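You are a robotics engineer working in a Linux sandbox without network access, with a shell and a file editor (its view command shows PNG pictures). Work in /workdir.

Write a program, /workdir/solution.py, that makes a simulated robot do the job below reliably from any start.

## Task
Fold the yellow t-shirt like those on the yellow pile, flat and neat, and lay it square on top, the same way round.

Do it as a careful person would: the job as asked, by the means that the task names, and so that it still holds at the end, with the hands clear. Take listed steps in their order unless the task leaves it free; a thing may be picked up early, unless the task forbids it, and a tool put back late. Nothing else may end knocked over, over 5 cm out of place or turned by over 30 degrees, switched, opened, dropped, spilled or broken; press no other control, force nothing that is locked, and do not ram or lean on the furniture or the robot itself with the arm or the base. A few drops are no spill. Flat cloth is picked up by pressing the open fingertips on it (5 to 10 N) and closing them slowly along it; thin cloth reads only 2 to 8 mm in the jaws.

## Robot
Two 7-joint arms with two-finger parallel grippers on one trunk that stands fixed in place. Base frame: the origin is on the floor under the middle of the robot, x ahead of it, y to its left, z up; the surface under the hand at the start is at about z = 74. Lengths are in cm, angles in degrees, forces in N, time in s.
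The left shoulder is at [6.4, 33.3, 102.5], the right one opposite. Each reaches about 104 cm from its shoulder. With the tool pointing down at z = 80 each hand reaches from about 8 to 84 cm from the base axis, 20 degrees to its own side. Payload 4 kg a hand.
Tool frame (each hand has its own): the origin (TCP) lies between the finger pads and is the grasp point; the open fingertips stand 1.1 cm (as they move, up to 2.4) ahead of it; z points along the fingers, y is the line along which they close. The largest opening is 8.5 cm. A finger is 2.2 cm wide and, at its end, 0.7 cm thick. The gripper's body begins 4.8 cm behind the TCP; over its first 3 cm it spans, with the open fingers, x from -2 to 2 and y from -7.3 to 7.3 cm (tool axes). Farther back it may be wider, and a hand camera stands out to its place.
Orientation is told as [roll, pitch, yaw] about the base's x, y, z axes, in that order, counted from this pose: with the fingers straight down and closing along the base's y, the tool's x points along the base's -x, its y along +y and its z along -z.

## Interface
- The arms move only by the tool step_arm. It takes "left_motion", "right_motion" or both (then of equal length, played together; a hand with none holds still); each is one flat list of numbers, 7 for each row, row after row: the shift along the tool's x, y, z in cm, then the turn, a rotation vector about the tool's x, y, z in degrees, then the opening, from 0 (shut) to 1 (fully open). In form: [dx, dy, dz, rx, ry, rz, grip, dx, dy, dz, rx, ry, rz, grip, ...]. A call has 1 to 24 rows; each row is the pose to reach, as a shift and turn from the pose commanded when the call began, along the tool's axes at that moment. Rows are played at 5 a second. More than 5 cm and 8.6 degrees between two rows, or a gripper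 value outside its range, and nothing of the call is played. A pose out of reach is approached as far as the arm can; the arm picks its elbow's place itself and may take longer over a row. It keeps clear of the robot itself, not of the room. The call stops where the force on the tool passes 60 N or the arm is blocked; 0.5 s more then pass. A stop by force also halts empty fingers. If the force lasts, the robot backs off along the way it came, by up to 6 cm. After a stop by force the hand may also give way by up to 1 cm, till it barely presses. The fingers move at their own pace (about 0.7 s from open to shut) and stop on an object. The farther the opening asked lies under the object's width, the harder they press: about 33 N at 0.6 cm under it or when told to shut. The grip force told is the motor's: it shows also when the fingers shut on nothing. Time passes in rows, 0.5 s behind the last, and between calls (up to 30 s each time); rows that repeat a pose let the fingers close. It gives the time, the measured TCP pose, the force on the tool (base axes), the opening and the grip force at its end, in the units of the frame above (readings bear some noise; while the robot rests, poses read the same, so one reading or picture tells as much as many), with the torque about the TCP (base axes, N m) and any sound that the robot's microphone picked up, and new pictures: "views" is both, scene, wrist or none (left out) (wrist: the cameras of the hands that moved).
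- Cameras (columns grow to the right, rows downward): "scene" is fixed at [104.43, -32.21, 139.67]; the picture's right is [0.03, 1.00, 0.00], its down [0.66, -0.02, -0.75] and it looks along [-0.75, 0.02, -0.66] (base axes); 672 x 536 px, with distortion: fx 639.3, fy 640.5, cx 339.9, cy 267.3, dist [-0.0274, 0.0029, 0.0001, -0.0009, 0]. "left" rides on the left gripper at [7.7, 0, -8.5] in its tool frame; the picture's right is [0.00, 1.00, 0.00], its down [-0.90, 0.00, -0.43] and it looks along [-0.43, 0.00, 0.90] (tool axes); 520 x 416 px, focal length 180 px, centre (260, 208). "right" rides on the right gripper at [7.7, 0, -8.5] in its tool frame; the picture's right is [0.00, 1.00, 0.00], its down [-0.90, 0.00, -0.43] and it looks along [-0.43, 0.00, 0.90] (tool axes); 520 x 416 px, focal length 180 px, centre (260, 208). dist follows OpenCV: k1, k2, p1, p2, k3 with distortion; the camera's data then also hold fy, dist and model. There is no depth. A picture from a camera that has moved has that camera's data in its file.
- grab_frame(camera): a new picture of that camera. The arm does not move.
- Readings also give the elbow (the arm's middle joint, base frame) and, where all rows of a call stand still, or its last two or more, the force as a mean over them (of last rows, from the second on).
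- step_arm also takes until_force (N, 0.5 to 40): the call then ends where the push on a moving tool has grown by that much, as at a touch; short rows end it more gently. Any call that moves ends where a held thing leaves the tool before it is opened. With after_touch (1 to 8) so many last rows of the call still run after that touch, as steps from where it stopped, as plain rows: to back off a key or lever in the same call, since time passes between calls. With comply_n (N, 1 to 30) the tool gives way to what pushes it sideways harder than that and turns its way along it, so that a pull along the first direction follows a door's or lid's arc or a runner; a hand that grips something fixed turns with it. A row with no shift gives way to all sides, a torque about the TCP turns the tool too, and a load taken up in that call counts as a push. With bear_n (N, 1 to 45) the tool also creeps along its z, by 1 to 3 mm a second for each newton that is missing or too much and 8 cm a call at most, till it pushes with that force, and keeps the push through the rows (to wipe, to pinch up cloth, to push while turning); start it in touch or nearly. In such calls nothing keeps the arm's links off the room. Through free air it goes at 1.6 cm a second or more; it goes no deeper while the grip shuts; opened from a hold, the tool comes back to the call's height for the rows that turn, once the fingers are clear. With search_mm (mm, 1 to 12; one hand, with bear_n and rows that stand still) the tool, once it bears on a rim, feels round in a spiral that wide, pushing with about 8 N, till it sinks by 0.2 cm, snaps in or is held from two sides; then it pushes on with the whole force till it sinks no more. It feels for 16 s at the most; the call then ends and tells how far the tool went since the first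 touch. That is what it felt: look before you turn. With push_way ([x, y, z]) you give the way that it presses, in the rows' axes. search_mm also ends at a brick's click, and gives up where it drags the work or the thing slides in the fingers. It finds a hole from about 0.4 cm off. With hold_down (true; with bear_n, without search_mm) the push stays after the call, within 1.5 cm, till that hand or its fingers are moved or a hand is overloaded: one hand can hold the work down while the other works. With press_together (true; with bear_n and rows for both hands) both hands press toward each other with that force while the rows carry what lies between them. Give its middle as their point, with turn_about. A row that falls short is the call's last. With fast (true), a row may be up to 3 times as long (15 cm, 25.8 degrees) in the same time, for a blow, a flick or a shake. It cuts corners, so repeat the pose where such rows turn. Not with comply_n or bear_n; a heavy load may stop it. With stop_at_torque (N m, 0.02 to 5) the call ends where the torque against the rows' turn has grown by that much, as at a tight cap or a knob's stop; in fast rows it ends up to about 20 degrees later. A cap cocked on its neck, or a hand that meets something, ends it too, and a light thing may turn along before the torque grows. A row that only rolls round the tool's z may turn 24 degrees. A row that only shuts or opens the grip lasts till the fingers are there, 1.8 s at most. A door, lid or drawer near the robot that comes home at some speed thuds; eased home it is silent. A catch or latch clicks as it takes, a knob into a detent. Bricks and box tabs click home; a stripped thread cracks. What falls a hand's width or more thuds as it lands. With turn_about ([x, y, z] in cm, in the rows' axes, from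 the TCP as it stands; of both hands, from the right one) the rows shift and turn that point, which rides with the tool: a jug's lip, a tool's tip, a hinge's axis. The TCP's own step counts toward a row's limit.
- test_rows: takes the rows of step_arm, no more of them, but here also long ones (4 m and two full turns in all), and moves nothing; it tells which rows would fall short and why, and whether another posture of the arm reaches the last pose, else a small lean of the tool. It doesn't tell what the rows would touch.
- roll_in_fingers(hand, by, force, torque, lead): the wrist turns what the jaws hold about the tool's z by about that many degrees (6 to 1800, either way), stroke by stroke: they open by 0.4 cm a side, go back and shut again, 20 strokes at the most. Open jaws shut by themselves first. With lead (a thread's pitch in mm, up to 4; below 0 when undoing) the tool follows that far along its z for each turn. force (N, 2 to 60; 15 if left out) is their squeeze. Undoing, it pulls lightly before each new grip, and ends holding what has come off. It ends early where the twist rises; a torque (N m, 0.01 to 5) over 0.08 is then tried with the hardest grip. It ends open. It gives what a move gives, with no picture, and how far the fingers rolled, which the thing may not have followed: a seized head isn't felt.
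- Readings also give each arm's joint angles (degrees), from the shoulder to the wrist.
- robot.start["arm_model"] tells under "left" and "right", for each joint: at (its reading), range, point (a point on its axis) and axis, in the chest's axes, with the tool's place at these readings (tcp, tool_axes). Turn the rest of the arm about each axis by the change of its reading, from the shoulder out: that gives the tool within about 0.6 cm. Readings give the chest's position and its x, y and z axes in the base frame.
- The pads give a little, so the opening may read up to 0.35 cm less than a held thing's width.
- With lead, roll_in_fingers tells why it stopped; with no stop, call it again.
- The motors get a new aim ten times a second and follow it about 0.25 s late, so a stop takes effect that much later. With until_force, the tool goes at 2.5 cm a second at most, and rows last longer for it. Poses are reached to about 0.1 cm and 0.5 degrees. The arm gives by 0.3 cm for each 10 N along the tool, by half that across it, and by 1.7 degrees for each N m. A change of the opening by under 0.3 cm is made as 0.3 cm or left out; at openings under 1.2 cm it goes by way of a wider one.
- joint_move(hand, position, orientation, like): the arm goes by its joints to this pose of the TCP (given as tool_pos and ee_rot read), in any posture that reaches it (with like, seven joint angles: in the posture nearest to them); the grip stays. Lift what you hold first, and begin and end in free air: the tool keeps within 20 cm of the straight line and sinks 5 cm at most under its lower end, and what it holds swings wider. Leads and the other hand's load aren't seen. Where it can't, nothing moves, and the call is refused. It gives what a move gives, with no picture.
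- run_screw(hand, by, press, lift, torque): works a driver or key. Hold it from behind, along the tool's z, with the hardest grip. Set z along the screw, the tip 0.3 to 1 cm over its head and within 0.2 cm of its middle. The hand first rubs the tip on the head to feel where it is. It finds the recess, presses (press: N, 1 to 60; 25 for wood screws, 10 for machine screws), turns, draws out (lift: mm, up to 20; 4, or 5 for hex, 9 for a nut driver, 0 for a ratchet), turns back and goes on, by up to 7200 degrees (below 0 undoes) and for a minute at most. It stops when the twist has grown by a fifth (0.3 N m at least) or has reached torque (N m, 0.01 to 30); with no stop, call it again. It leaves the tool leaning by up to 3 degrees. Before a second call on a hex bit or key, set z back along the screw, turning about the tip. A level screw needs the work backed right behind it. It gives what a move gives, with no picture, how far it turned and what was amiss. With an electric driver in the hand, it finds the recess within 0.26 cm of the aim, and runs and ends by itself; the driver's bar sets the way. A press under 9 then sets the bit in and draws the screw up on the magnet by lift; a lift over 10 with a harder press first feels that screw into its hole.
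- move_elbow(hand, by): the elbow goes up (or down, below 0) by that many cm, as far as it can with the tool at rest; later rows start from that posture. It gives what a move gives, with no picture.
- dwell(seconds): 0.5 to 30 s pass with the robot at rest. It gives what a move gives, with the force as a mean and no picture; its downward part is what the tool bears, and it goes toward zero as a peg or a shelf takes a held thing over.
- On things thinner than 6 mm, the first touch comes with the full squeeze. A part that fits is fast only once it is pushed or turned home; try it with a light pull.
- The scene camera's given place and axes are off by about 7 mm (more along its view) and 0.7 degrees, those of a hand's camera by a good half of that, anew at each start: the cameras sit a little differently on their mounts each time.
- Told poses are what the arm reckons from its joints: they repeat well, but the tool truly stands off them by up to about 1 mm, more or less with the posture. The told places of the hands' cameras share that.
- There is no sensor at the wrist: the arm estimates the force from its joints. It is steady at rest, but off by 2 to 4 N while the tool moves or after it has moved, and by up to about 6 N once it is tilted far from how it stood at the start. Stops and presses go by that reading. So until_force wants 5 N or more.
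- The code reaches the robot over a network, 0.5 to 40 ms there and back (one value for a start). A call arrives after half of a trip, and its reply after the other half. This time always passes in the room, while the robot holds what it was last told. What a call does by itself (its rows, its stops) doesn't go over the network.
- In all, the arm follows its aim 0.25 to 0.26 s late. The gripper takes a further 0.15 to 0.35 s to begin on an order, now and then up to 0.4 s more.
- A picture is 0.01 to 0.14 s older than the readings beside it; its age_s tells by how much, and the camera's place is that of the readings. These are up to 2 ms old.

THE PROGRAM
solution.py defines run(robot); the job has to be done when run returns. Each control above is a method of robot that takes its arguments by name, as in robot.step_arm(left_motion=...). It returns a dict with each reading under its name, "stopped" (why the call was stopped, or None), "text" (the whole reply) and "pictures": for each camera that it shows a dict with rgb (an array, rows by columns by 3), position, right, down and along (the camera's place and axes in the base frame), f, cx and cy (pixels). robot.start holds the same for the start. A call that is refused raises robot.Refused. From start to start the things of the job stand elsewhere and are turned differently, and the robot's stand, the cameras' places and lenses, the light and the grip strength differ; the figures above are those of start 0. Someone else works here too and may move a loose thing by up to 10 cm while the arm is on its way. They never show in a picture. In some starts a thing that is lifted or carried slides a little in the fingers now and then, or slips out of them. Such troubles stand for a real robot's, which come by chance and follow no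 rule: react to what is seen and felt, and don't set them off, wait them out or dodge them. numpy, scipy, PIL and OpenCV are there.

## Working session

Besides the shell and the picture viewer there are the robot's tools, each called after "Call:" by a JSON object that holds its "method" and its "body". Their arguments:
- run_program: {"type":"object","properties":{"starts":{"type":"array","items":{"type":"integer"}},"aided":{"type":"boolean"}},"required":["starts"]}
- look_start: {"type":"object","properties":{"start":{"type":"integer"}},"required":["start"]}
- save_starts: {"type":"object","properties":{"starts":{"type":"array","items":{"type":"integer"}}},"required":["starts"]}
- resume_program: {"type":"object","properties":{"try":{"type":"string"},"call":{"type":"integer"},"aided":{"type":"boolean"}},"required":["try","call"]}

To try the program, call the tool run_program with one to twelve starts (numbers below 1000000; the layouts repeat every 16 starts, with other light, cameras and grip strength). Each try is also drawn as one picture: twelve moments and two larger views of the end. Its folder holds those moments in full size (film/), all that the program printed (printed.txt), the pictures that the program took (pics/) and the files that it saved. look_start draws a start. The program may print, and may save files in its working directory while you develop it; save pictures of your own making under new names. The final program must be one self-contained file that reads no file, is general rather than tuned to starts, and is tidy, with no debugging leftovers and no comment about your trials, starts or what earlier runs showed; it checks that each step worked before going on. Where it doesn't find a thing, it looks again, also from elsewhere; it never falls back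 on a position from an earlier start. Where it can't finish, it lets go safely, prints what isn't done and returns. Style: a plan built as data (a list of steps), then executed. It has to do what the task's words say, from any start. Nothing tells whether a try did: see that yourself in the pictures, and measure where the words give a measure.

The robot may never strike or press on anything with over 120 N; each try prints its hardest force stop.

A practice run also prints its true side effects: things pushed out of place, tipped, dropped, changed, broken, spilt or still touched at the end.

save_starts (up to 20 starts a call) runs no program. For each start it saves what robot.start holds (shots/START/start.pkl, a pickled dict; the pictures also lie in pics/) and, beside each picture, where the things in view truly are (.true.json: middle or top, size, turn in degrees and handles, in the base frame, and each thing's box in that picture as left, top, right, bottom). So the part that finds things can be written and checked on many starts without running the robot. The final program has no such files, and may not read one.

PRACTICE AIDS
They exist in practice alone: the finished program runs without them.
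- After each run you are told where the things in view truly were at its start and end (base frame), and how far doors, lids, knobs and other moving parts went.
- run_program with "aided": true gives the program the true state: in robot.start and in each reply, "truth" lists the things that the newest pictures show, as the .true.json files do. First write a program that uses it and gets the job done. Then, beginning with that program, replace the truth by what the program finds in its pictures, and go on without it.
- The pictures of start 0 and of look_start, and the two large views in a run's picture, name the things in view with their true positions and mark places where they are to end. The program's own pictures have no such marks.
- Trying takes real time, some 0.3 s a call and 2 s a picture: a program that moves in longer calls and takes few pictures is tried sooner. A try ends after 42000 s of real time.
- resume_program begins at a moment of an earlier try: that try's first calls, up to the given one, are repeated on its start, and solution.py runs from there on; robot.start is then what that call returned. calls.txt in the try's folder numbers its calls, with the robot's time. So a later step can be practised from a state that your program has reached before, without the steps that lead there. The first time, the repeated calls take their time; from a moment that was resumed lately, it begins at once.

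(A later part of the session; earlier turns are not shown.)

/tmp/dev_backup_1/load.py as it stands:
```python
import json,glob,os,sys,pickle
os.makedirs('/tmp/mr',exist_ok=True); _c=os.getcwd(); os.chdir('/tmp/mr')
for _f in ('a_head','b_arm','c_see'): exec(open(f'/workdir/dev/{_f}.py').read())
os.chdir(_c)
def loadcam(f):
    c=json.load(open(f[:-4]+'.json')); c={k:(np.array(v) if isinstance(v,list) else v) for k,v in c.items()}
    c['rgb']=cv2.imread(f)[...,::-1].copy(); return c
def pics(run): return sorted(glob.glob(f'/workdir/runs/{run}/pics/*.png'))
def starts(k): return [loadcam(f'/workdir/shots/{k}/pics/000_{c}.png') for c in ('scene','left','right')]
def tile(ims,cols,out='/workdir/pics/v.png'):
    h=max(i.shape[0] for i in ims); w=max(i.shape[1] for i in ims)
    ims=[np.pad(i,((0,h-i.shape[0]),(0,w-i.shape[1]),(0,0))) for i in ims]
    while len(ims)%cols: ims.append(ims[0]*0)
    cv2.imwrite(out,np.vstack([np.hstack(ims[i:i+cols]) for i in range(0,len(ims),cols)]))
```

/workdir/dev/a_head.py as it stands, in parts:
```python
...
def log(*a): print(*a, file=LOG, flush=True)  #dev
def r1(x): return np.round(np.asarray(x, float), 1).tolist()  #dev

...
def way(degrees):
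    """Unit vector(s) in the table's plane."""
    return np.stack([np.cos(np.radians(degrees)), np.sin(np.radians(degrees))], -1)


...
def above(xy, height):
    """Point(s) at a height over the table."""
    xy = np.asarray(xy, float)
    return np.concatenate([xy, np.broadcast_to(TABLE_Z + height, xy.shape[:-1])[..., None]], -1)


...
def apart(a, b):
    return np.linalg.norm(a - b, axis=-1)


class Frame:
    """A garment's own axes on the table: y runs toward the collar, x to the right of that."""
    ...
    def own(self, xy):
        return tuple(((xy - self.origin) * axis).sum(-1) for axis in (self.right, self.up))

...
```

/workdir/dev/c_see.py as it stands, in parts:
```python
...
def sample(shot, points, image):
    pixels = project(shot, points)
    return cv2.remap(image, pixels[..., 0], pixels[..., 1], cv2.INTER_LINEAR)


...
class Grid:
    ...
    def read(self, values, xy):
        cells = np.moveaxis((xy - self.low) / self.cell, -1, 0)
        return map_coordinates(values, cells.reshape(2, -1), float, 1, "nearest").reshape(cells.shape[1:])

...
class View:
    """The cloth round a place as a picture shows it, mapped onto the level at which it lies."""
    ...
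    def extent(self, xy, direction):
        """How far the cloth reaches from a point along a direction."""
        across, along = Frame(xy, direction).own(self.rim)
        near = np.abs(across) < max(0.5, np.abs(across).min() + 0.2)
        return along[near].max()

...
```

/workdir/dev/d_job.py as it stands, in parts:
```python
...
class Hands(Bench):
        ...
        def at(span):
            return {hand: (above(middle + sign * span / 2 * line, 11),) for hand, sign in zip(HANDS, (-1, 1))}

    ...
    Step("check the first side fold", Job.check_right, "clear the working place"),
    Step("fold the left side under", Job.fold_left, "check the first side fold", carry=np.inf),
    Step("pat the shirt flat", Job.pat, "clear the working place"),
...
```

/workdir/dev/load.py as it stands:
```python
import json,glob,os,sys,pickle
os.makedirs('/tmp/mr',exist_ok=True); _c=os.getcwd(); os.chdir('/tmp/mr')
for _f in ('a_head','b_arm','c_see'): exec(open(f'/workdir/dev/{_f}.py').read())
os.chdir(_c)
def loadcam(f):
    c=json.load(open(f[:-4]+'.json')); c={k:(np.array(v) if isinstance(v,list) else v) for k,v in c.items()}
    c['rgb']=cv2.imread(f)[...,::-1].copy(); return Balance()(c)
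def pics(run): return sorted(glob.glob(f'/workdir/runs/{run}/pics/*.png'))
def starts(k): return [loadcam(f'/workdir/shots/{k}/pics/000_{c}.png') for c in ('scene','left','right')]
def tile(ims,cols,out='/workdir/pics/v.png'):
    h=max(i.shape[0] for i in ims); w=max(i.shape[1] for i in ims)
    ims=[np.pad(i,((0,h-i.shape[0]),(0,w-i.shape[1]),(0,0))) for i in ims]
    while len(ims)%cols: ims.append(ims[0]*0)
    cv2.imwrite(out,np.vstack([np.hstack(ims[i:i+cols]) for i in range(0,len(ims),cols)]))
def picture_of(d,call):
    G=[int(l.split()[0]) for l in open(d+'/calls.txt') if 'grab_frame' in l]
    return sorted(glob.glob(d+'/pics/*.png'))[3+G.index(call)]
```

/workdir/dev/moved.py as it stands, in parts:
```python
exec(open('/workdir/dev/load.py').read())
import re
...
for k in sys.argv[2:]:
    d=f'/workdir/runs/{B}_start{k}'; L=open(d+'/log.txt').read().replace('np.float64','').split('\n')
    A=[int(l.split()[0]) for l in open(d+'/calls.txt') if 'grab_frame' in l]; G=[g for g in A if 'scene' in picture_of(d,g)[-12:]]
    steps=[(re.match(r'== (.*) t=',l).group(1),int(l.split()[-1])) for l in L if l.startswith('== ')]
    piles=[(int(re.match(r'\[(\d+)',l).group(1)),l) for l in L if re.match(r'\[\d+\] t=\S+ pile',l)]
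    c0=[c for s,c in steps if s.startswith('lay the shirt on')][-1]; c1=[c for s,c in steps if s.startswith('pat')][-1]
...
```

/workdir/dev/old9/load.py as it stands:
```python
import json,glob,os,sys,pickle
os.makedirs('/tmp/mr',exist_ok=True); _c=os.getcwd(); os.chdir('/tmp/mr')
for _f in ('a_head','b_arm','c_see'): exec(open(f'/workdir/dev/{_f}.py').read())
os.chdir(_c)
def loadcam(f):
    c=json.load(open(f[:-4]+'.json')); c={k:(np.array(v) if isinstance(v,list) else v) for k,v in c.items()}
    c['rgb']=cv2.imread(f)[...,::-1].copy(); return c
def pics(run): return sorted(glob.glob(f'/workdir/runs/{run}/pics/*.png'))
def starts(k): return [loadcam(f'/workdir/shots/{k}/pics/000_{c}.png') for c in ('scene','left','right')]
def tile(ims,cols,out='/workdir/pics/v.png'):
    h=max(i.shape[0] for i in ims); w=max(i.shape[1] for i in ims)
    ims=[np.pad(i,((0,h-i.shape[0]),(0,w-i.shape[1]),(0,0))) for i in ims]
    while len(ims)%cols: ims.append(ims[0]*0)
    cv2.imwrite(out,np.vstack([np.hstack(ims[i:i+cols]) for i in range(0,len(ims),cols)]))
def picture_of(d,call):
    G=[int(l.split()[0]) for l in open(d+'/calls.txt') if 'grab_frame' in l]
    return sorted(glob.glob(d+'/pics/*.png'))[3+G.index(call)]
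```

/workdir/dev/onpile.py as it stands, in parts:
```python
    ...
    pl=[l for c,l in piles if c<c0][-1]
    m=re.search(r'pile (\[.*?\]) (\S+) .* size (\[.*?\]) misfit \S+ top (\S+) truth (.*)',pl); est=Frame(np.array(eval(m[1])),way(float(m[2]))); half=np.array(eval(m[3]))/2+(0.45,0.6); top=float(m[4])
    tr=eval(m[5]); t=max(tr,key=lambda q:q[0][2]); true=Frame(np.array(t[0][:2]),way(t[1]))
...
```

View /workdir/pics/v.png

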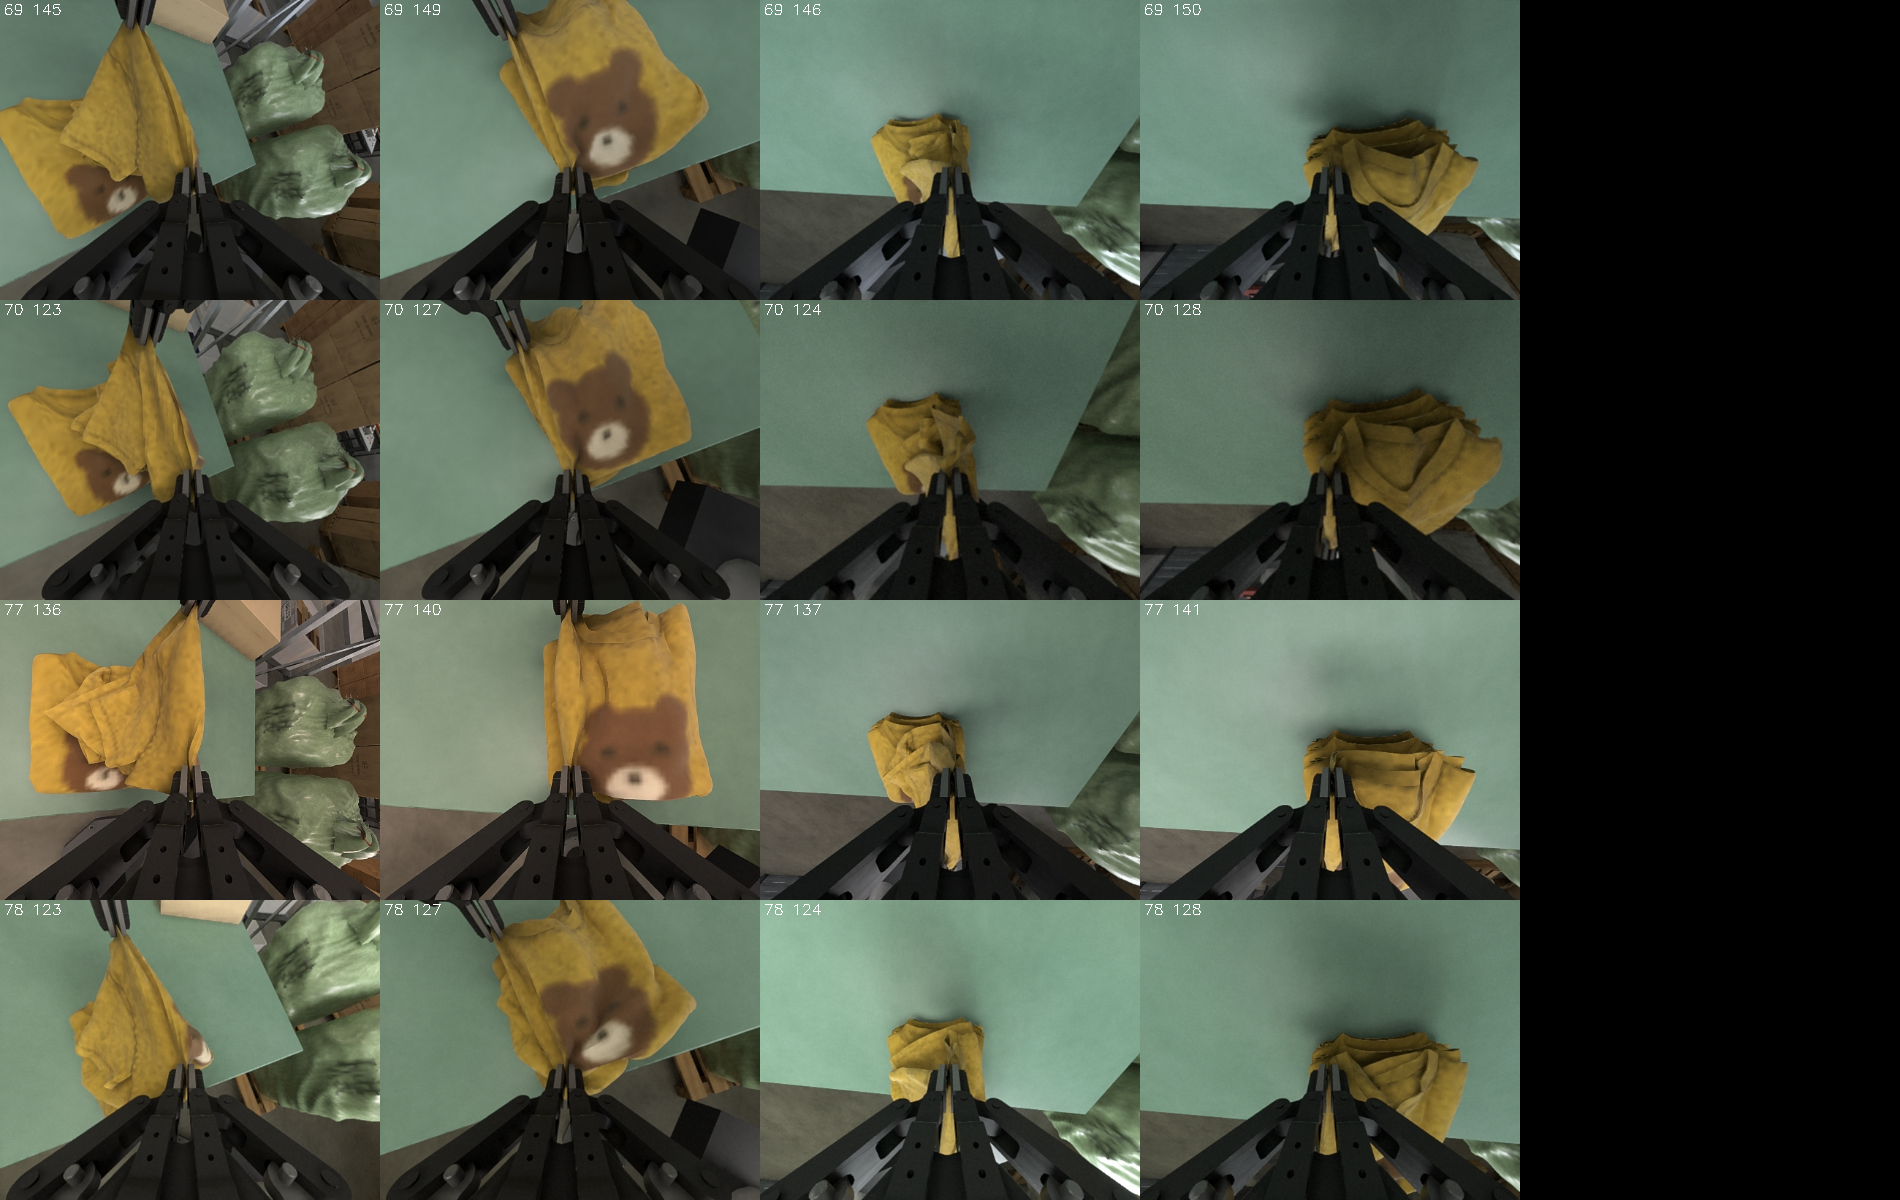

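```bash
cd /workdir; python3 dev/onpile.py 017 12 12 70 75 76 65 | head -20
```

```text
70 estimate in true frame [0.0, 0.1] 0.7 half [9.5, 11.7]
   1 x [-8.3, 10.3] y [-13.1, 11.7] print x -0.6 ears -1.0 collar -0.8 area 91 wrinkles 0.08 overhang 1.4
   2 x [-8.3, 10.3] y [-13.1, 11.9] print x 0.1 ears -1.1 collar 1.8 area 83 wrinkles 0.17 overhang 1.4
75 estimate in true frame [0.0, -0.3] 0.2 half [9.2, 11.5]
   1 x [-8.0, 8.9] y [-13.3, 11.4] print x 0.3 ears -0.5 collar 1.0 area 98 wrinkles 0.12 overhang 1.8
   2 x [-8.0, 9.3] y [-12.7, 11.4] print x 0.2 ears -0.3 collar 1.5 area 90 wrinkles 0.16 overhang 1.2
76 estimate in true frame [-0.0, 0.1] 0.5 half [9.5, 11.8]
   1 x [-8.8, 8.9] y [-13.5, 11.1] print x 0.4 ears -1.0 collar 0.9 area 99 wrinkles 0.13 overhang 1.7
   2 x [-8.7, 9.1] y [-12.5, 11.3] print x 0.3 ears -0.9 collar 1.8 area 94 wrinkles 0.15 overhang 0.7
65 estimate in true frame [-0.3, -0.0] 1.1 half [9.5, 11.8]
   1 x [-8.9, 8.6] y [-12.0, 11.8] print x -0.0 ears -1.2 collar 0.2 area 102 wrinkles 0.08 overhang 0.2
   2 x [-8.8, 8.6] y [-11.8, 11.8] print x 0.2 ears -1.1 collar 0.5 area 98 wrinkles 0.12 overhang -0.0
```

View /workdir/pics/v.png

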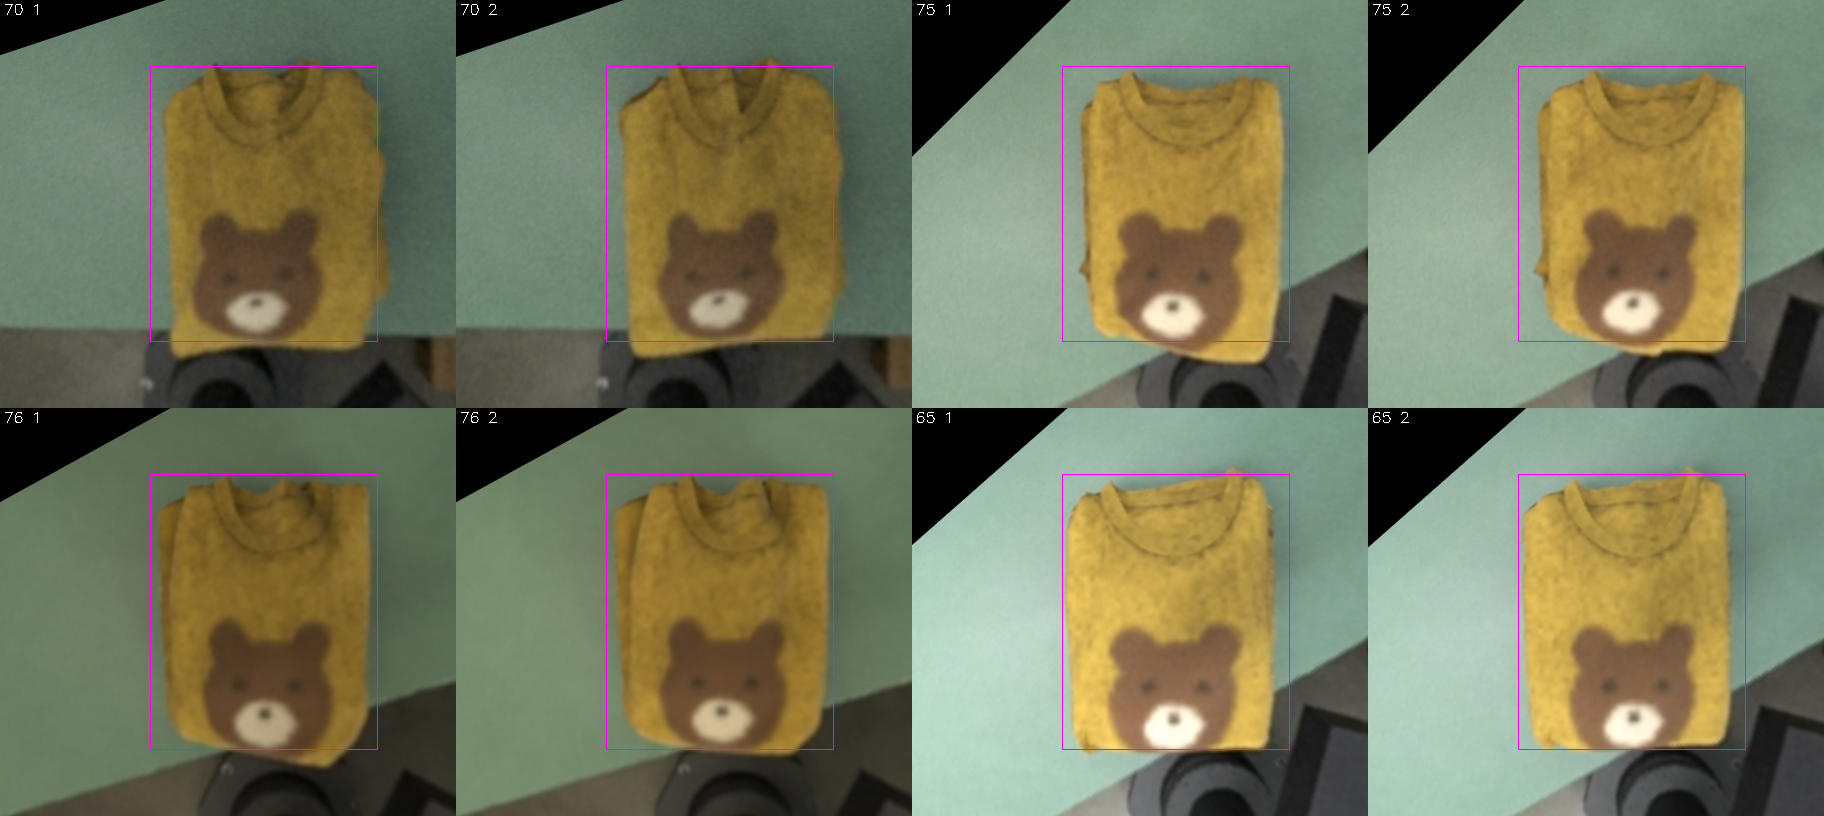

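```bash
cd /workdir; cat dev/c_see.py
```

```text
# ---------------------------------------------------------------- pictures

def project(shot, points):
    """Pixels of points in a picture; far outside it for those that cannot be in it."""
    d = np.asarray(points, float) - np.array(shot["position"])
    depth = d @ shot["along"]
    depth = np.where(depth > 1, depth, np.nan)
    x, y = d @ shot["right"] / depth, d @ shot["down"] / depth
    if "dist" in shot:
        k1, k2, p1, p2, k3 = shot["dist"]
        r = x * x + y * y
        k = np.where(r < 1, 1 + k1 * r + k2 * r ** 2 + k3 * r ** 3, np.nan)
        x, y = x * k + 2 * p1 * x * y + p2 * (r + 2 * x * x), y * k + p1 * (r + 2 * y * y) + 2 * p2 * x * y
    pixels = np.stack([shot["f"] * x + shot["cx"], shot.get("fy", shot["f"]) * y + shot["cy"]], -1)
    return np.nan_to_num(pixels, nan=-99.0).clip(-9999, 9999).astype(np.float32)


def sample(shot, points, image):
    pixels = project(shot, points)
    return cv2.remap(image, pixels[..., 0], pixels[..., 1], cv2.INTER_LINEAR)


def sample_mask(shot, points, mask):
    return sample(shot, points, mask.astype(np.uint8) * 255) > 127


TINTS = np.array([(-0.19, -0.16), (0.2, -0.84)])    # logarithms of red and blue over green: the table, the shirts
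CASTS = np.linspace(-0.35, 0.35, 71)


class Balance:
    """Learns a camera's colour cast from the table and the shirts in its pictures, and takes it out."""

    def __init__(self):
        self.votes = np.zeros((len(TINTS), len(CASTS), len(CASTS)))

    def __call__(self, shot):
        rgb = cv2.GaussianBlur(shot["rgb"].astype(np.float32), (0, 0), 0.7) + 0.01
        tints = np.log(rgb[..., ::2] / rgb[..., 1:2])[(rgb[..., 1] > 50) & (rgb.max(-1) < 250)]
        for votes, tint in zip(self.votes, TINTS):
            votes += cv2.GaussianBlur(np.histogram2d(*(tints - tint).T, len(CASTS), [(-0.355, 0.355)] * 2)[0], (0, 0), 3)
        score = np.log(self.votes + 1).sum(0) - (CASTS ** 2 + CASTS[:, None] ** 2) / 0.05
        red, blue = CASTS[list(np.unravel_index(score.argmax(), score.shape))]
        self.cast = red, blue  #dev
        r, g, b = (rgb / np.exp([red, 0, blue]).astype(np.float32)).transpose(2, 0, 1)
        return {**shot, "planes": (np.where(rgb[..., 0] > 250, np.maximum(r, 1.2 * g), r), g, b)}   # bright yellow clips its red


def is_table(shot):
    r, g, b = shot["planes"]
    tint = (g - r) / (g + 1)
    green = (g > 1.01 * b) & (b > 0.88 * r)
    sure = green & (tint > 0.08) & (g > 60)
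    if not sure.any():
        return sure
    return green & (tint > 0.45 * np.median(tint[sure])) & (g > 0.55 * np.median(g[sure]))


def is_dyed(shot):
    """Pixels of the shirts' strong yellow; in dim light the print's brown passes too."""
    r, g, b = shot["planes"]
    return opened((r > 0.97 * g) & (r - b > 0.45 * r) & (r > 30), 1)


def is_print(shot):
    r, g, b = shot["planes"]
    dyed, redness, depth = is_dyed(shot), (r - g) / (np.abs(r - b) + 1), (r - b) / (r + 1)
    if not dyed.any():
        return dyed
    return opened(grown(dyed, 20) & (depth > 0.64 * np.median(depth[dyed])) & (redness > np.percentile(redness[dyed], 30) + 0.13), 1)


def is_cloth(shot):
    """Dyed pixels with their blurred rim and the pale spot inside the print."""
    r, g, b = shot["planes"]
    brown = is_print(shot)
    dyed = is_dyed(shot) | brown
    return dyed | grown(dyed, 1) & (r - b > 0.3 * r) | grown(brown, 12) & (r > g) & (r - b > 0.1 * r) & (r > 110)


def disc(radius):
    return cv2.getStructuringElement(cv2.MORPH_ELLIPSE, (2 * radius + 1, 2 * radius + 1))


def opened(mask, radius):
    return cv2.morphologyEx(mask.astype(np.uint8), cv2.MORPH_OPEN, disc(radius)) > 0


def grown(mask, radius):
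    return cv2.dilate(mask.astype(np.uint8), disc(radius)) > 0


def outline(mask):
    """Cells (row, column) round the largest patch of a mask."""
    return max(cv2.findContours(mask.astype(np.uint8), cv2.RETR_EXTERNAL, cv2.CHAIN_APPROX_NONE)[0],
               key=cv2.contourArea)[:, 0, ::-1]


def filled(cells, shape):
    return cv2.fillPoly(np.zeros(shape, np.uint8), [np.ascontiguousarray(cells[:, ::-1], np.int32)], 1) > 0


def largest(mask):
    """The largest patch, with its holes filled."""
    return filled(outline(mask), mask.shape) if mask.any() else mask


def hull(mask):
    return filled(cv2.convexHull(np.argwhere(mask).astype(np.int32))[:, 0], mask.shape)


class Grid:
    """Square cells on the table's plane, from the corner `low` to the corner `high`."""

    def __init__(self, low, high, cell):
        self.low, self.cell = np.array(low, float), cell
        self.xy = np.stack(np.meshgrid(*(np.arange(a, b, cell) for a, b in zip(low, high)), indexing="ij"), -1)

    def read(self, values, xy):
        cells = np.moveaxis((xy - self.low) / self.cell, -1, 0)
        return map_coordinates(values, cells.reshape(2, -1), float, 1, "nearest").reshape(cells.shape[1:])

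    def depth(self, mask):
        """Distance to the mask's edge: positive inside it, negative outside."""
        inside, outside = (cv2.distanceTransform(m.astype(np.uint8), cv2.DIST_L2, 5) for m in (mask, ~mask))
        return (inside - outside + 0.5 - mask) * self.cell


ROOM = Grid((0, -150), (160, 110), 0.5)


def table_seen(shots):
    return opened(np.any([sample_mask(s, above(ROOM.xy, 0), is_table(s)) for s in shots], 0), 2)


def front_edge(top):
    """The table's near edge: the direction into the table, and its distance from the base."""
    rim = ROOM.xy[tuple(outline(top).T)]
    best = (0,)
    for into in way(np.arange(-80, 80, 0.5)):
        far = rim @ into
        near = np.percentile(far, 3) + 0.5
        best = max(best, ((np.abs(far - near) < 0.8).sum(), into, near), key=lambda b: b[0])
    return best[1:]


# ---------------------------------------------------------------- garments seen from above

BODY, LENGTH, NECK = 16.0, 44.2, 5.3            # the shirt: half its width, its length, half its collar
PRINT, EARS = 26.3, 31.1                        # from the hem to the print's middle and to its top
SEAM = way(np.arange(-170, -9, 4)) * (5.9, 6.6) + (0, 43)   # round the collar's front
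CREASE = 0.045                                  # shading that marks a wrinkle
PATTERN = Grid((-40, -18), (40, 62), 0.5)
HALF_SHIRT = np.array([(BODY, 0), (BODY, 27), (20.5, 26), (24.5, 33.5), (13, 40), (NECK, LENGTH), (2.5, LENGTH - 1.2)])
SILHOUETTE = PATTERN.depth(filled((np.r_[HALF_SHIRT, HALF_SHIRT[::-1] * (-1, 1)] - PATTERN.low) / PATTERN.cell, PATTERN.xy.shape[:2]))


def both_sides(*strokes):
    """Points along strokes (start, end, count) and along their mirror images, as x and y."""
    half = np.concatenate([np.linspace(*stroke) for stroke in strokes])
    return np.concatenate([half, half * (-1, 1)]).T


def flat_shape():
    """The outline of the spread shirt, without its sleeves."""
    return both_sides(((1, 0), (13, 0), 3), ((BODY, 3), (BODY, 13), 3), ((BODY, 17), (BODY, 23), 4),
                      ((13, 40), (NECK, LENGTH - 0.4), 4), ((3, LENGTH - 1.2), (1, LENGTH - 1.4), 2))


def folded_shape(width, length):
    """The outline of the shirt with its sides folded in, from the collar down to this length."""
    return both_sides(((1, 0), (width / 2 - 2, 0), 4), ((width / 2, 2), (width / 2, length - 4), 8),
                      ((7.5, length - 1.7), (NECK - 0.5, length - 0.2), 3), ((3, length - 0.9), (1, length - 1.1), 2))


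class View:
    """The cloth round a place as a picture shows it, mapped onto the level at which it lies."""

    def __init__(self, shot, centre, height, radius, allowed):
        self.grid = Grid(centre - radius, centre + radius, 0.25)
        level = above(self.grid.xy, height)
        allowed, self.brown = allowed(level), sample_mask(shot, level, is_print(shot))
        yellow = largest(opened(sample_mask(shot, level, is_dyed(shot)) & ~self.brown & allowed, 1))
        if self.area(yellow) < 15:
            raise Setback("no cloth is in view")
        self.mask = largest(opened(sample_mask(shot, level, is_cloth(shot)) & allowed & grown(hull(yellow), 3), 1))
        self.print = largest(opened(self.brown & self.mask, 2))
        self.print = hull(self.print) if self.print.any() else self.print
        self.light = np.log(sample(shot, level, shot["planes"][1]) + 5)
        self.depth = cv2.GaussianBlur(self.grid.depth(self.mask), (0, 0), 1.2)
        self.points, self.rim = self.grid.xy[self.mask], self.grid.xy[tuple(outline(self.mask).T)]
        self.centre = self.points.mean(0)
        self.face_up = self.area(self.print) > 15
        self.emblem = self.grid.xy[self.print].mean(0) if self.face_up else self.centre
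        self.image = sample(shot, level, shot['rgb'])  #dev

    def area(self, mask):
        return mask.sum() * self.grid.cell ** 2

    def fit(self, shape, frame, size=(), most=np.inf):
        """The frame and size with which a shape lies on the cloth's edge, and how far the cloth passes its points."""
        def misfit(values):
            return np.minimum(self.grid.read(self.depth, Frame(values[:2], way(values[2])).at(*shape(*values[3:]))), most)

        found = least_squares(misfit, [*frame.origin, angle(frame.up), *size], loss="soft_l1", f_scale=0.5, max_nfev=40)
        return Frame(found.x[:2], way(found.x[2])), found.x[3:], found.fun

    def fit_spread(self, expected):
        """Frame and misfits of a shirt that lies more or less open, turned any way; its collar is expected that way."""
        window, best = Grid((-34, -34), (35, 35), 1).xy, (-np.inf,)
        for up in way(np.arange(0, 360, 7.5)):
            x, y = Frame(-up * LENGTH / 2, up).own(window)
            weights = (np.clip(PATTERN.read(SILHOUETTE, np.stack([x, y], -1)), -4, 2) / 2,
                       3 * np.clip(7 - np.hypot(x, y - PRINT), 0, 4) / 4, 12 * np.clip(4 - np.hypot(x, y - PRINT + 3), 0, 3) / 3)
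            score = sum(cv2.filter2D(mask[::4, ::4].astype(np.float32), -1, weight, borderType=cv2.BORDER_CONSTANT)
                        for mask, weight in zip((self.mask, self.print, self.print & ~self.brown), weights)) + 15 * up @ expected
            middle = self.grid.xy[::4, ::4].reshape(-1, 2)[score.argmax()]
            best = max(best, (score.max(), Frame(middle - up * LENGTH / 2, up)), key=lambda b: b[0])
        frame, _, misfit = self.fit(flat_shape, best[1], most=3)
        return frame, misfit

    def fit_folded(self):
        """Frame, size and a measure of misfit of a folded shirt that shows its print."""
        if not self.face_up:
            raise Setback("no folded shirt shows its print")
        fits = []
        for up in way(np.arange(0, 360, 45)):
            frame, size, misfit = self.fit(folded_shape, Frame(self.emblem - 5 * up, up), (0.6 * 2 * BODY, LENGTH / 2))
            fits.append((frame, size, np.abs(misfit).mean() + apart(frame.at(0, 5), self.emblem) / 5))
        return min(fits, key=lambda fit: fit[2])

    def wrinkles(self, frame, width, low, high):
        """The share of a patch of plain cloth that is shaded by wrinkles."""
        x, y = frame.own(self.grid.xy)
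        plain = ((self.depth > 1.2) & ~grown(self.print, 5)).astype(np.float32)
        fine, broad = (cv2.GaussianBlur(self.light * plain, (0, 0), s) / (cv2.GaussianBlur(plain, (0, 0), s) + 1e-6)
                       for s in (2, 8))
        patch = (plain > 0) & (np.abs(x) < width / 2) & (y > low) & (y < high)
        return (np.abs(fine - broad) > CREASE)[patch].mean() if patch.any() else 1.0

    def collar(self, frame):
        """How far to the right of the frame's axis the collar's dark seam has its middle."""
        dark = cv2.GaussianBlur(self.light, (0, 0), 2.4) - self.light
        shifts = Grid((-4, -2.5), (4.1, 2.1), 0.25).xy.reshape(-1, 2)
        seams = frame.at(*np.moveaxis(shifts[:, None] + SEAM, -1, 0))
        return shifts[np.argmax(self.grid.read(dark, seams).clip(-0.05, 0.08).mean(1) - np.abs(shifts[:, 0]) / 1000), 0]

    def grip(self, scores):
        """The point of the rim that scores best, and the direction from there into the cloth."""
        point = self.rim[np.argmax(scores)]
        return point, unit(self.points[apart(self.points, point) < 4].mean(0) - point)

    def sharpness(self):
        """For each point of the rim, how little cloth lies round it."""
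        share = cv2.filter2D(self.mask.astype(np.float32), -1, disc(12) / disc(12).sum())
        return 1 - self.grid.read(share, self.rim)

    def extent(self, xy, direction):
        """How far the cloth reaches from a point along a direction."""
        across, along = Frame(xy, direction).own(self.rim)
        near = np.abs(across) < max(0.5, np.abs(across).min() + 0.2)
        return along[near].max()

    def draw(self, name, frame, shape=None, marks=()):  #dev
        im = self.image[..., ::-1].copy(); px = lambda p: tuple(int(v) for v in ((p - self.grid.low) * 4)[::-1])  #dev
        for p in self.rim[::3]: im[px(p)[::-1]] = (255, 0, 0)  #dev
        if shape is not None:  #dev
            for p in frame.at(*shape): cv2.circle(im, px(p), 1, (0, 0, 255), -1)  #dev
        for p in marks: cv2.circle(im, px(p), 3, (255, 0, 255), 1)  #dev
        X, Y = np.meshgrid(np.arange(-32, 32, 0.2), np.arange(54, -10, -0.2))  #dev
        c = ((frame.at(X, Y) - self.grid.low) * 4).astype(np.float32)  #dev
        cv2.imwrite(name + '.png', cv2.remap(im, c[..., 1], c[..., 0], cv2.INTER_LINEAR))  #dev
```

```bash
cd /workdir; grep -h -A1 "FLAT" runs/017_start7[2567]/log.txt | grep truth | sed 's/.*corners.*{/{/' | tail -8; grep -h -A1 "HALVED near" runs/017_start7[2567]/log.txt | grep truth | sed 's/.*corners.*{/{/' | tail -4; python3 -c "
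import json;print([ {k:v for k,v in t.items() if k!='box'} for t in json.load(open('shots/3/pics/000_scene.true.json')) if 'shirt' in t['name']])" | cut -c1-1500
cat > dev/edge.py <<'E'
exec(open('/workdir/dev/load.py').read())
import re
ims=[]; B=sys.argv[1]
for k in sys.argv[2:]:
    d=f'/workdir/runs/{B}_start{k}'; L=open(d+'/log.txt').read().replace('np.float64','').split('\n')
    A=[int(l.split()[0]) for l in open(d+'/calls.txt') if 'grab_frame' in l]; G=[g for g in A if 'left' in picture_of(d,g)[-12:]]
    steps=[(re.match(r'== (.*) t=',l).group(1),int(l.split()[-1])) for l in L if l.startswith('== ')]
    piles=[(int(re.match(r'\[(\d+)',l).group(1)),l) for l in L if re.match(r'\[\d+\] t=\S+ pile',l)]
    c0=[c for s,c in steps if s.startswith('fold the left')][-1]
    def rd(pl):
        m=re.search(r'pile (\[.*?\]) (\S+) .* size (\[.*?\]) misfit \S+ top (\S+) truth (.*)',pl); t=max(eval(m[5]),key=lambda q:q[0][2])
        return Frame(np.array(eval(m[1])),way(float(m[2]))),np.array(eval(m[3]))/2+(0.45,0.6),float(m[4]),Frame(np.array(t[0][:2]),way(t[1]))
    est,half,top,t0=rd([l for c,l in piles if c<c0][-1]); t1=rd([l for c,l in piles if c>c0][0])[3]
    shot=loadcam(picture_of(d,[x for x in G if x>c0][0]))
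    v=View(shot,est.origin,top-0.7,22,lambda level: apart(level[...,:2],est.origin)<21)
    ys=np.array([-8,-6,-4,0,4,6]); e=np.array([half[0]-v.extent(est.at(0,y),-est.right) for y in ys])
    tr=[est.own(t1.at(*t0.own(est.at(-9,y))))[0]+9 for y in ys]
    print(k,'cam',r1(est.own(shot['position'][:2])),round(shot['position'][2]-74-top),'seen',r1(e),'true',r1(tr))
    sc=10;X,Y=np.meshgrid(np.arange(-18,16,1/sc),np.arange(17,-17,-1/sc)); im=sample(shot,above(est.at(X,Y),top-0.7),shot['rgb'])[...,::-1].copy()
    px=lambda a,b:(int((a+18)*sc),int((17-b)*sc))
    for a,b in zip(*est.own(v.rim[::3])): cv2.circle(im,px(a,b),1,(255,0,0),-1)
    cv2.rectangle(im,px(-half[0],half[1]),px(half[0],-half[1]),(255,0,255),1); cv2.putText(im,f'{k}',(3,14),0,.5,(255,255,255),1); ims.append(im)
tile(ims,5)
E
python3 dev/edge.py 017 65 68 69 70 71 72 75 76 77 78
```

```text
{'centre': [76.7, -0.3, 74.5], 'top_z': 76.2, 'lies_open': 0.91}
{'centre': [66.7, -33.8, 74.6], 'top_z': 76.6, 'lies_open': 0.83}
{'centre': [70.9, -32.7, 74.4], 'top_z': 77.0, 'lies_open': 0.93}
{'centre': [73.9, -40.1, 74.6], 'top_z': 77.6, 'lies_open': 0.86}
{'centre': [73.7, -35.3, 74.4], 'top_z': 76.4, 'lies_open': 0.93}
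{'centre': [67.0, -34.3, 74.6], 'top_z': 77.5, 'lies_open': 0.85}
{'centre': [69.2, -32.1, 74.5], 'top_z': 77.0, 'lies_open': 0.92}
{'centre': [69.1, -35.1, 74.8], 'top_z': 77.6, 'lies_open': 0.51}
{'centre': [69.1, -35.1, 74.8], 'top_z': 77.6, 'lies_open': 0.51}
{'centre': [75.1, -20.8, 74.8], 'top_z': 77.8, 'lies_open': 0.52}
{'centre': [75.1, -20.8, 74.8], 'top_z': 77.8, 'lies_open': 0.52}
65 cam [3.7, -7.1] 26 seen [1.6, 1.5, 1.3, 1.1, 0.9, 0.9] true [0.6, 0.6, 0.5, 0.5, 0.4, 0.4]
68 cam [-0.4, -6.7] 24 seen [-2.2, -1.3, -0.9, -2.2, -1.0, -0.6] true [0.1, 0.1, 0.1, 0.1, 0.1, 0.1]
69 cam [0.6, -6.6] 25 seen [2.4, 2.2, 1.7, 1.1, 0.7, 0.9] true [1.9, 1.7, 1.5, 1.0, 0.6, 0.4]
70 cam [1.0, -8.6] 25 seen [4.7, 4.2, 3.7, 3.0, 2.4, 2.2] true [2.8, 2.5, 2.1, 1.5, 0.9, 0.6]
71 cam [3.8, -9.0] 26 seen [0.5, 0.5, 0.2, -0.1, -0.2, -0.2] true [0.4, 0.3, 0.3, 0.2, 0.2, 0.1]
72 cam [-3.2, -11.5] 23 seen [2.3, 2.3, 2.0, 1.8, 1.6, 1.6] true [0.2, 0.2, 0.2, 0.2, 0.2, 0.2]
75 cam [7.1, -8.8] 27 seen [1.4, 1.0, 0.0, 0.7, 0.5, 0.4] true [0.8, 0.8, 0.8, 0.8, 0.8, 0.8]
76 cam [0.6, -7.9] 25 seen [0.8, 0.8, 0.6, 0.4, 0.3, 0.2] true [0.1, 0.1, 0.1, 0.1, 0.1, 0.1]
77 cam [0.8, -6.9] 25 seen [1.0, 0.9, 0.7, 0.4, 0.3, 0.3] true [0.0, 0.0, -0.0, -0.0, 0.0, 0.0]
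78 cam [-0.5, -8.5] 24 seen [0.5, 0.2, -0.5, 0.3, 0.6, 0.8] true [0.7, 0.7, 0.6, 0.6, 0.5, 0.5]Traceback (most recent call last):
  File "<string>", line 2, in <module>
    import json;print([ {k:v for k,v in t.items() if k!='box'} for t in json.load(open('shots/3/pics/000_scene.true.json')) if 'shirt' in t['name']])
                                                                                                                                          ~^^^^^^^^
TypeError: string indices must be integers, not 'str'
```

View /workdir/pics/v.png

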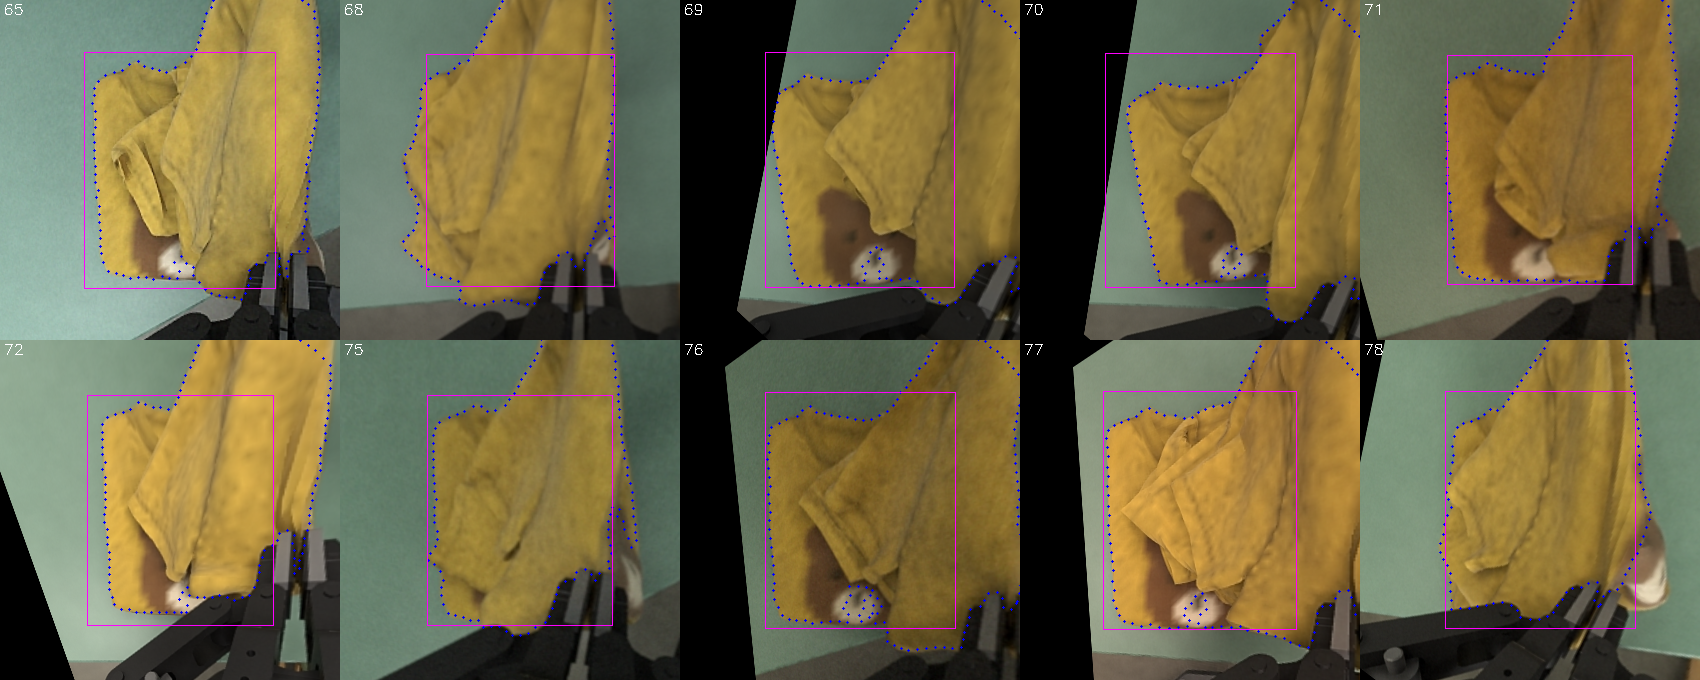

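```bash
cd /workdir; ls runs | sed 's/_.*//' | sort | uniq -c | tail -8; for d in runs/01[2-7]_start*; do [ -f $d/log.txt ] || continue; echo -n "${d#runs/}: "; grep -E "FLAT|HALVED near|ON PILE" $d/log.txt | sed -E 's/.*(FLAT|HALVED|ON PILE).*wrinkles ([0-9.]+).*/\1 \2/; s/FLAT/F/; s/HALVED/H/; s/ON PILE/P/' | tr '\n' ' '; echo; done
```

```text
      1 007
      1 008
     12 009
      4 010
      4 011
     12 012
     12 014
     12 017
012_start34: F 0.37 F 0.36 F 0.55 
012_start35: F 0.16 F 0.13 F 0.10 F 0.37 
012_start36: F 0.15 F 0.21 
012_start37: F 0.23 F 0.39 F 0.49 F 0.19 
012_start39: F 0.18 F 0.32 
012_start40: F 0.21 F 0.12 H 0.07 H 0.10 
012_start41: F 0.13 F 0.30 F 0.08 
012_start42: F 0.16 F 0.48 F 0.20 
012_start43: F 0.26 F 0.39 
012_start44: F 0.42 F 0.35 F 0.19 
012_start46: F 0.31 F 0.22 
012_start47: F 0.29 F 0.21 F 0.13 H 0.23 H 0.19 P 0.47 P 0.40 
014_start48: F 0.38 F 0.11 F 0.17 F 0.04 F 0.16 H 0.13 H 0.12 
014_start49: F 0.25 F 0.10 F 0.29 F 0.09 H 0.05 H 0.05 
014_start50: F 0.38 F 0.13 F 0.07 H 0.14 H 0.13 
014_start51: F 0.38 F 0.21 F 0.27 F 0.09 H 0.04 H 0.04 
014_start53: F 0.26 F 0.52 F 0.37 F 0.39 
014_start54: F 0.34 F 0.20 H 0.08 H 0.08 
014_start56: F 0.17 F 0.09 H 0.07 H 0.08 
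014_start57: F 0.27 F 0.20 F 0.11 H 0.05 H 0.05 
014_start58: F 0.30 F 0.13 H 0.03 H 0.04 
014_start61: F 0.13 F 0.10 H 0.02 H 0.02 
014_start62: F 0.15 H 0.16 H 0.17 H 0.10 F 0.16 F 0.15 F 0.09 F 0.14 
014_start63: F 0.55 F 0.35 F 0.41 F 0.26 F 0.46 F 0.42 F 0.33 F 0.30 F 0.34 
017_start65: F 0.16 F 0.13 H 0.05 H 0.04 P 0.03 P 0.08 P 0.12 
017_start68: F 0.28 F 0.15 F 0.26 F 0.09 H 0.10 H 0.08 P 0.03 P 0.08 P 0.09 
017_start69: F 0.24 F 0.21 F 0.14 H 0.05 H 0.05 P 0.15 P 0.13 P 0.23 
017_start70: F 0.21 F 0.20 H 0.23 H 0.21 P 0.13 P 0.08 P 0.17 
017_start71: F 0.50 F 0.15 F 0.26 F 0.09 H 0.08 H 0.07 P 0.19 P 0.21 P 0.26 
017_start72: F 0.07 H 0.01 H 0.02 P 0.02 P 0.06 P 0.06 
017_start74: F 0.27 F 0.06 F 0.11 H 0.06 F 0.43 F 0.42 F 0.15 
017_start75: F 0.13 F 0.08 H 0.03 H 0.02 P 0.03 P 0.12 P 0.15 
017_start76: F 0.31 F 0.19 H 0.07 H 0.06 P 0.07 P 0.13 P 0.15 
017_start77: F 0.13 F 0.12 H 0.03 H 0.03 P 0.04 P 0.22 P 0.12 
017_start78: F 0.23 F 0.11 H 0.09 H 0.08 P 0.24 P 0.25 P 0.19 
017_start79: F 0.38 F 0.26 F 0.43 F 0.31 F 0.32 H 0.42 F 0.30 F 0.31 H 0.22 F 0.12 F 0.18 F 0.17 
```

```bash
cd /workdir; for k in 65 68 69 70 71 72 75 76 77 78; do echo "--- $k"; sed 's/np.float64//g' runs/017_start$k/log.txt | grep -E "FLAT|SETBACK|lead|corner [TF]|holds" | sed -E 's/middle \[[^]]*\]//; s/\[\[[^)]*\]\]//g' | cut -c1-170; done
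```

```text
--- 65
   lead neck False
   corner True [11.4, 22.8] 25.1 effort 0.0 area 889
[53] t=115.3 FLAT top 0.71 max 1.5 low 1.47 wrinkles 0.16 area 1246 print 82 at [-0.2, 25.3] collar 0.5  turn 4 slack 1.00
   holds [('shoulder', (0.1), ), ('hem', (0.1), )]
[67] t=144.2 FLAT top 0.24 max 0.5 low 0.48 wrinkles 0.13 area 1404 print 82 at [-0.3, 26.8] collar 0.25  turn -0 slack 1.15
--- 68
   lead neck False
   corner True [8.4, 24.3] 27.9 effort 0.0 area 789
[53] t=108.9 FLAT top 1.34 max 3.2 low 2.96 wrinkles 0.28 area 1030 print 84 at [-6.9, 27.4] collar -1.0  turn -10 slack 1.00
   holds [('shoulder', (0.4), ), ('hem', (0.2), )]
[67] t=143.3 FLAT top 0.97 max 2.9 low 2.39 wrinkles 0.15 area 1243 print 88 at [-1.9, 29.3] collar -0.75  turn -4 slack 1.15
   holds [('hem', (0.1), ), ('shoulder', (0.2), )]
[80] t=174.5 FLAT top 0.28 max 0.8 low 0.58 wrinkles 0.26 area 1339 print 89 at [-2.6, 26.6] collar -1.25  turn 1 slack 1.30
   holds [('shoulder', (0.3), ), ('hem', (0.7), )]
[93] t=207.5 FLAT top 0.28 max 0.5 low 0.37 wrinkles 0.09 area 1429 print 86 at [-1.3, 26.9] collar -0.25  turn 0 slack 1.45
--- 69
   lead neck False
   corner True [14.4, 20.7] 21.8 effort 0.0 area 677
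[53] t=115.5 FLAT top 0.69 max 1.4 low 1.75 wrinkles 0.24 area 1206 print 78 at [-2.5, 26.5] collar -0.75  turn 2 slack 1.00
   holds [('shoulder', (0.3), ), ('hem', (0.2), )]
[67] t=147.4 FLAT top 1.00 max 3.0 low 1.75 wrinkles 0.21 area 1227 print 85 at [-0.5, 28.7] collar 1.25  turn -0 slack 1.15
   holds [('hem', (0.1), ), ('shoulder', (0.3), )]
[80] t=176.2 FLAT top 0.28 max 0.7 low 0.33 wrinkles 0.14 area 1351 print 87 at [-0.8, 26.2] collar -0.75  turn 2 slack 1.30
--- 70
   lead neck False
   corner True [12.8, 20.4] 22.4 effort 0.0 area 800
[52] t=112.1 FLAT top 0.72 max 2.0 low 1.58 wrinkles 0.21 area 1274 print 73 at [-0.9, 26.2] collar 2.0  turn 10 slack 1.00
   holds [('shoulder', (0.3), ), ('hem', (0.1), )]
[66] t=146.7 FLAT top 0.38 max 1.2 low 0.31 wrinkles 0.20 area 1416 print 80 at [-1.0, 25.8] collar 0.5  turn -6 slack 1.15
--- 71
   lead neck False
   corner True [9.9, 23.0] 26.0 effort 0.0 area 828
[53] t=107.0 FLAT top 1.86 max 3.9 low 3.66 wrinkles 0.50 area 973 print 74 at [-7.8, 24.6] collar 4.0  turn -15 slack 1.00
   holds [('shoulder', (0.4), ), ('hem', (0.1), )]
[67] t=142.1 FLAT top 1.16 max 4.2 low 3.90 wrinkles 0.15 area 1116 print 98 at [0.9, 32.1] collar 2.5  turn 14 slack 1.15
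   holds [('hem', (0.1), ), ('shoulder', (0.1), )]
[80] t=173.9 FLAT top 0.34 max 1.3 low 0.92 wrinkles 0.26 area 1326 print 92 at [-2.0, 26.8] collar -1.75  turn -2 slack 1.30
   holds [('shoulder', (0.3), ), ('hem', (0.1), )]
[93] t=201.2 FLAT top 0.30 max 0.6 low 0.71 wrinkles 0.09 area 1416 print 90 at [-0.3, 27.1] collar 0.25  turn 1 slack 1.45
--- 72
   lead neck False
   corner True [9.1, 28.8] 29.8 effort 0.0 area 733
[63] t=145.2 FLAT top 0.42 max 0.9 low 0.80 wrinkles 0.07 area 1375 print 83 at [-0.1, 26.2] collar -0.25  turn 2 slack 1.00
--- 75
   lead neck False
   corner True [11.5, 24.6] 26.4 effort 0.0 area 775
[53] t=105.7 FLAT top 0.85 max 2.2 low 1.87 wrinkles 0.13 area 1242 print 75 at [0.3, 25.9] collar -0.5  turn -6 slack 1.00
   holds [('shoulder', (0.1), ), ('hem', (0.5), )]
[67] t=133.5 FLAT top 0.30 max 0.8 low 0.74 wrinkles 0.08 area 1392 print 82 at [-0.1, 27.0] collar -0.25  turn -4 slack 1.15
--- 76
   lead neck False
   corner True [12.2, 21.6] 23.6 effort 0.0 area 825
[53] t=107.9 FLAT top 0.74 max 1.6 low 1.35 wrinkles 0.31 area 1337 print 76 at [0.4, 26.4] collar 0.0  turn 1 slack 1.00
   holds [('shoulder', (0.4), ), ('hem', (0.4), )]
[67] t=137.7 FLAT top 0.31 max 0.7 low 0.64 wrinkles 0.19 area 1448 print 87 at [0.2, 27.5] collar 0.25  turn -2 slack 1.15
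--- 77
   lead neck False
   corner True [9.2, 26.8] 28.7 effort 0.0 area 826
[53] t=107.4 FLAT top 0.37 max 1.8 low 0.36 wrinkles 0.13 area 1355 print 88 at [0.4, 26.1] collar 0.25  turn -2 slack 1.00
   holds [('shoulder', (0.2), ), ('hem', (0.0), )]
[67] t=140.9 FLAT top 0.35 max 0.8 low 0.20 wrinkles 0.12 area 1464 print 91 at [0.0, 26.8] collar 0.0  turn -5 slack 1.15
--- 78
   lead neck False
   corner True [11.4, 26.3] 27.5 effort 0.0 area 830
[52] t=100.2 FLAT top 0.60 max 1.4 low 1.21 wrinkles 0.23 area 1331 print 86 at [0.7, 25.6] collar 1.0  turn -1 slack 1.00
   holds [('shoulder', (0.2), ), ('hem', (0.1), )]
[66] t=134.1 FLAT top 0.31 max 0.6 low 0.47 wrinkles 0.11 area 1423 print 91 at [-0.1, 26.8] collar -0.5  turn -5 slack 1.15
```

```bash
cd /workdir; python3 - <<'E'
exec(open('/workdir/dev/load.py').read())
import re
ims=[]
for d,cs in (('runs/017_start79',(77,90,116,129)),('runs/017_start76',(53,67,80))):
    G=[int(l.split()[0]) for l in open(d+'/calls.txt') if 'grab_frame' in l]
    for c in cs:
        f=glob.glob(f'{d}/v{c:03d}_*.png')
        if f: ims.append(cv2.resize(cv2.imread(f[0]),None,fx=1.4,fy=1.4,interpolation=cv2.INTER_CUBIC))
    for c in cs[-2:]:
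        g=[x for x in G if x>c and 'scene' in picture_of(d,x)][0]; ims.append(cv2.resize(cv2.imread(picture_of(d,g)),(562,448)))
tile(ims,3)
E
```

```text
(no output)
```

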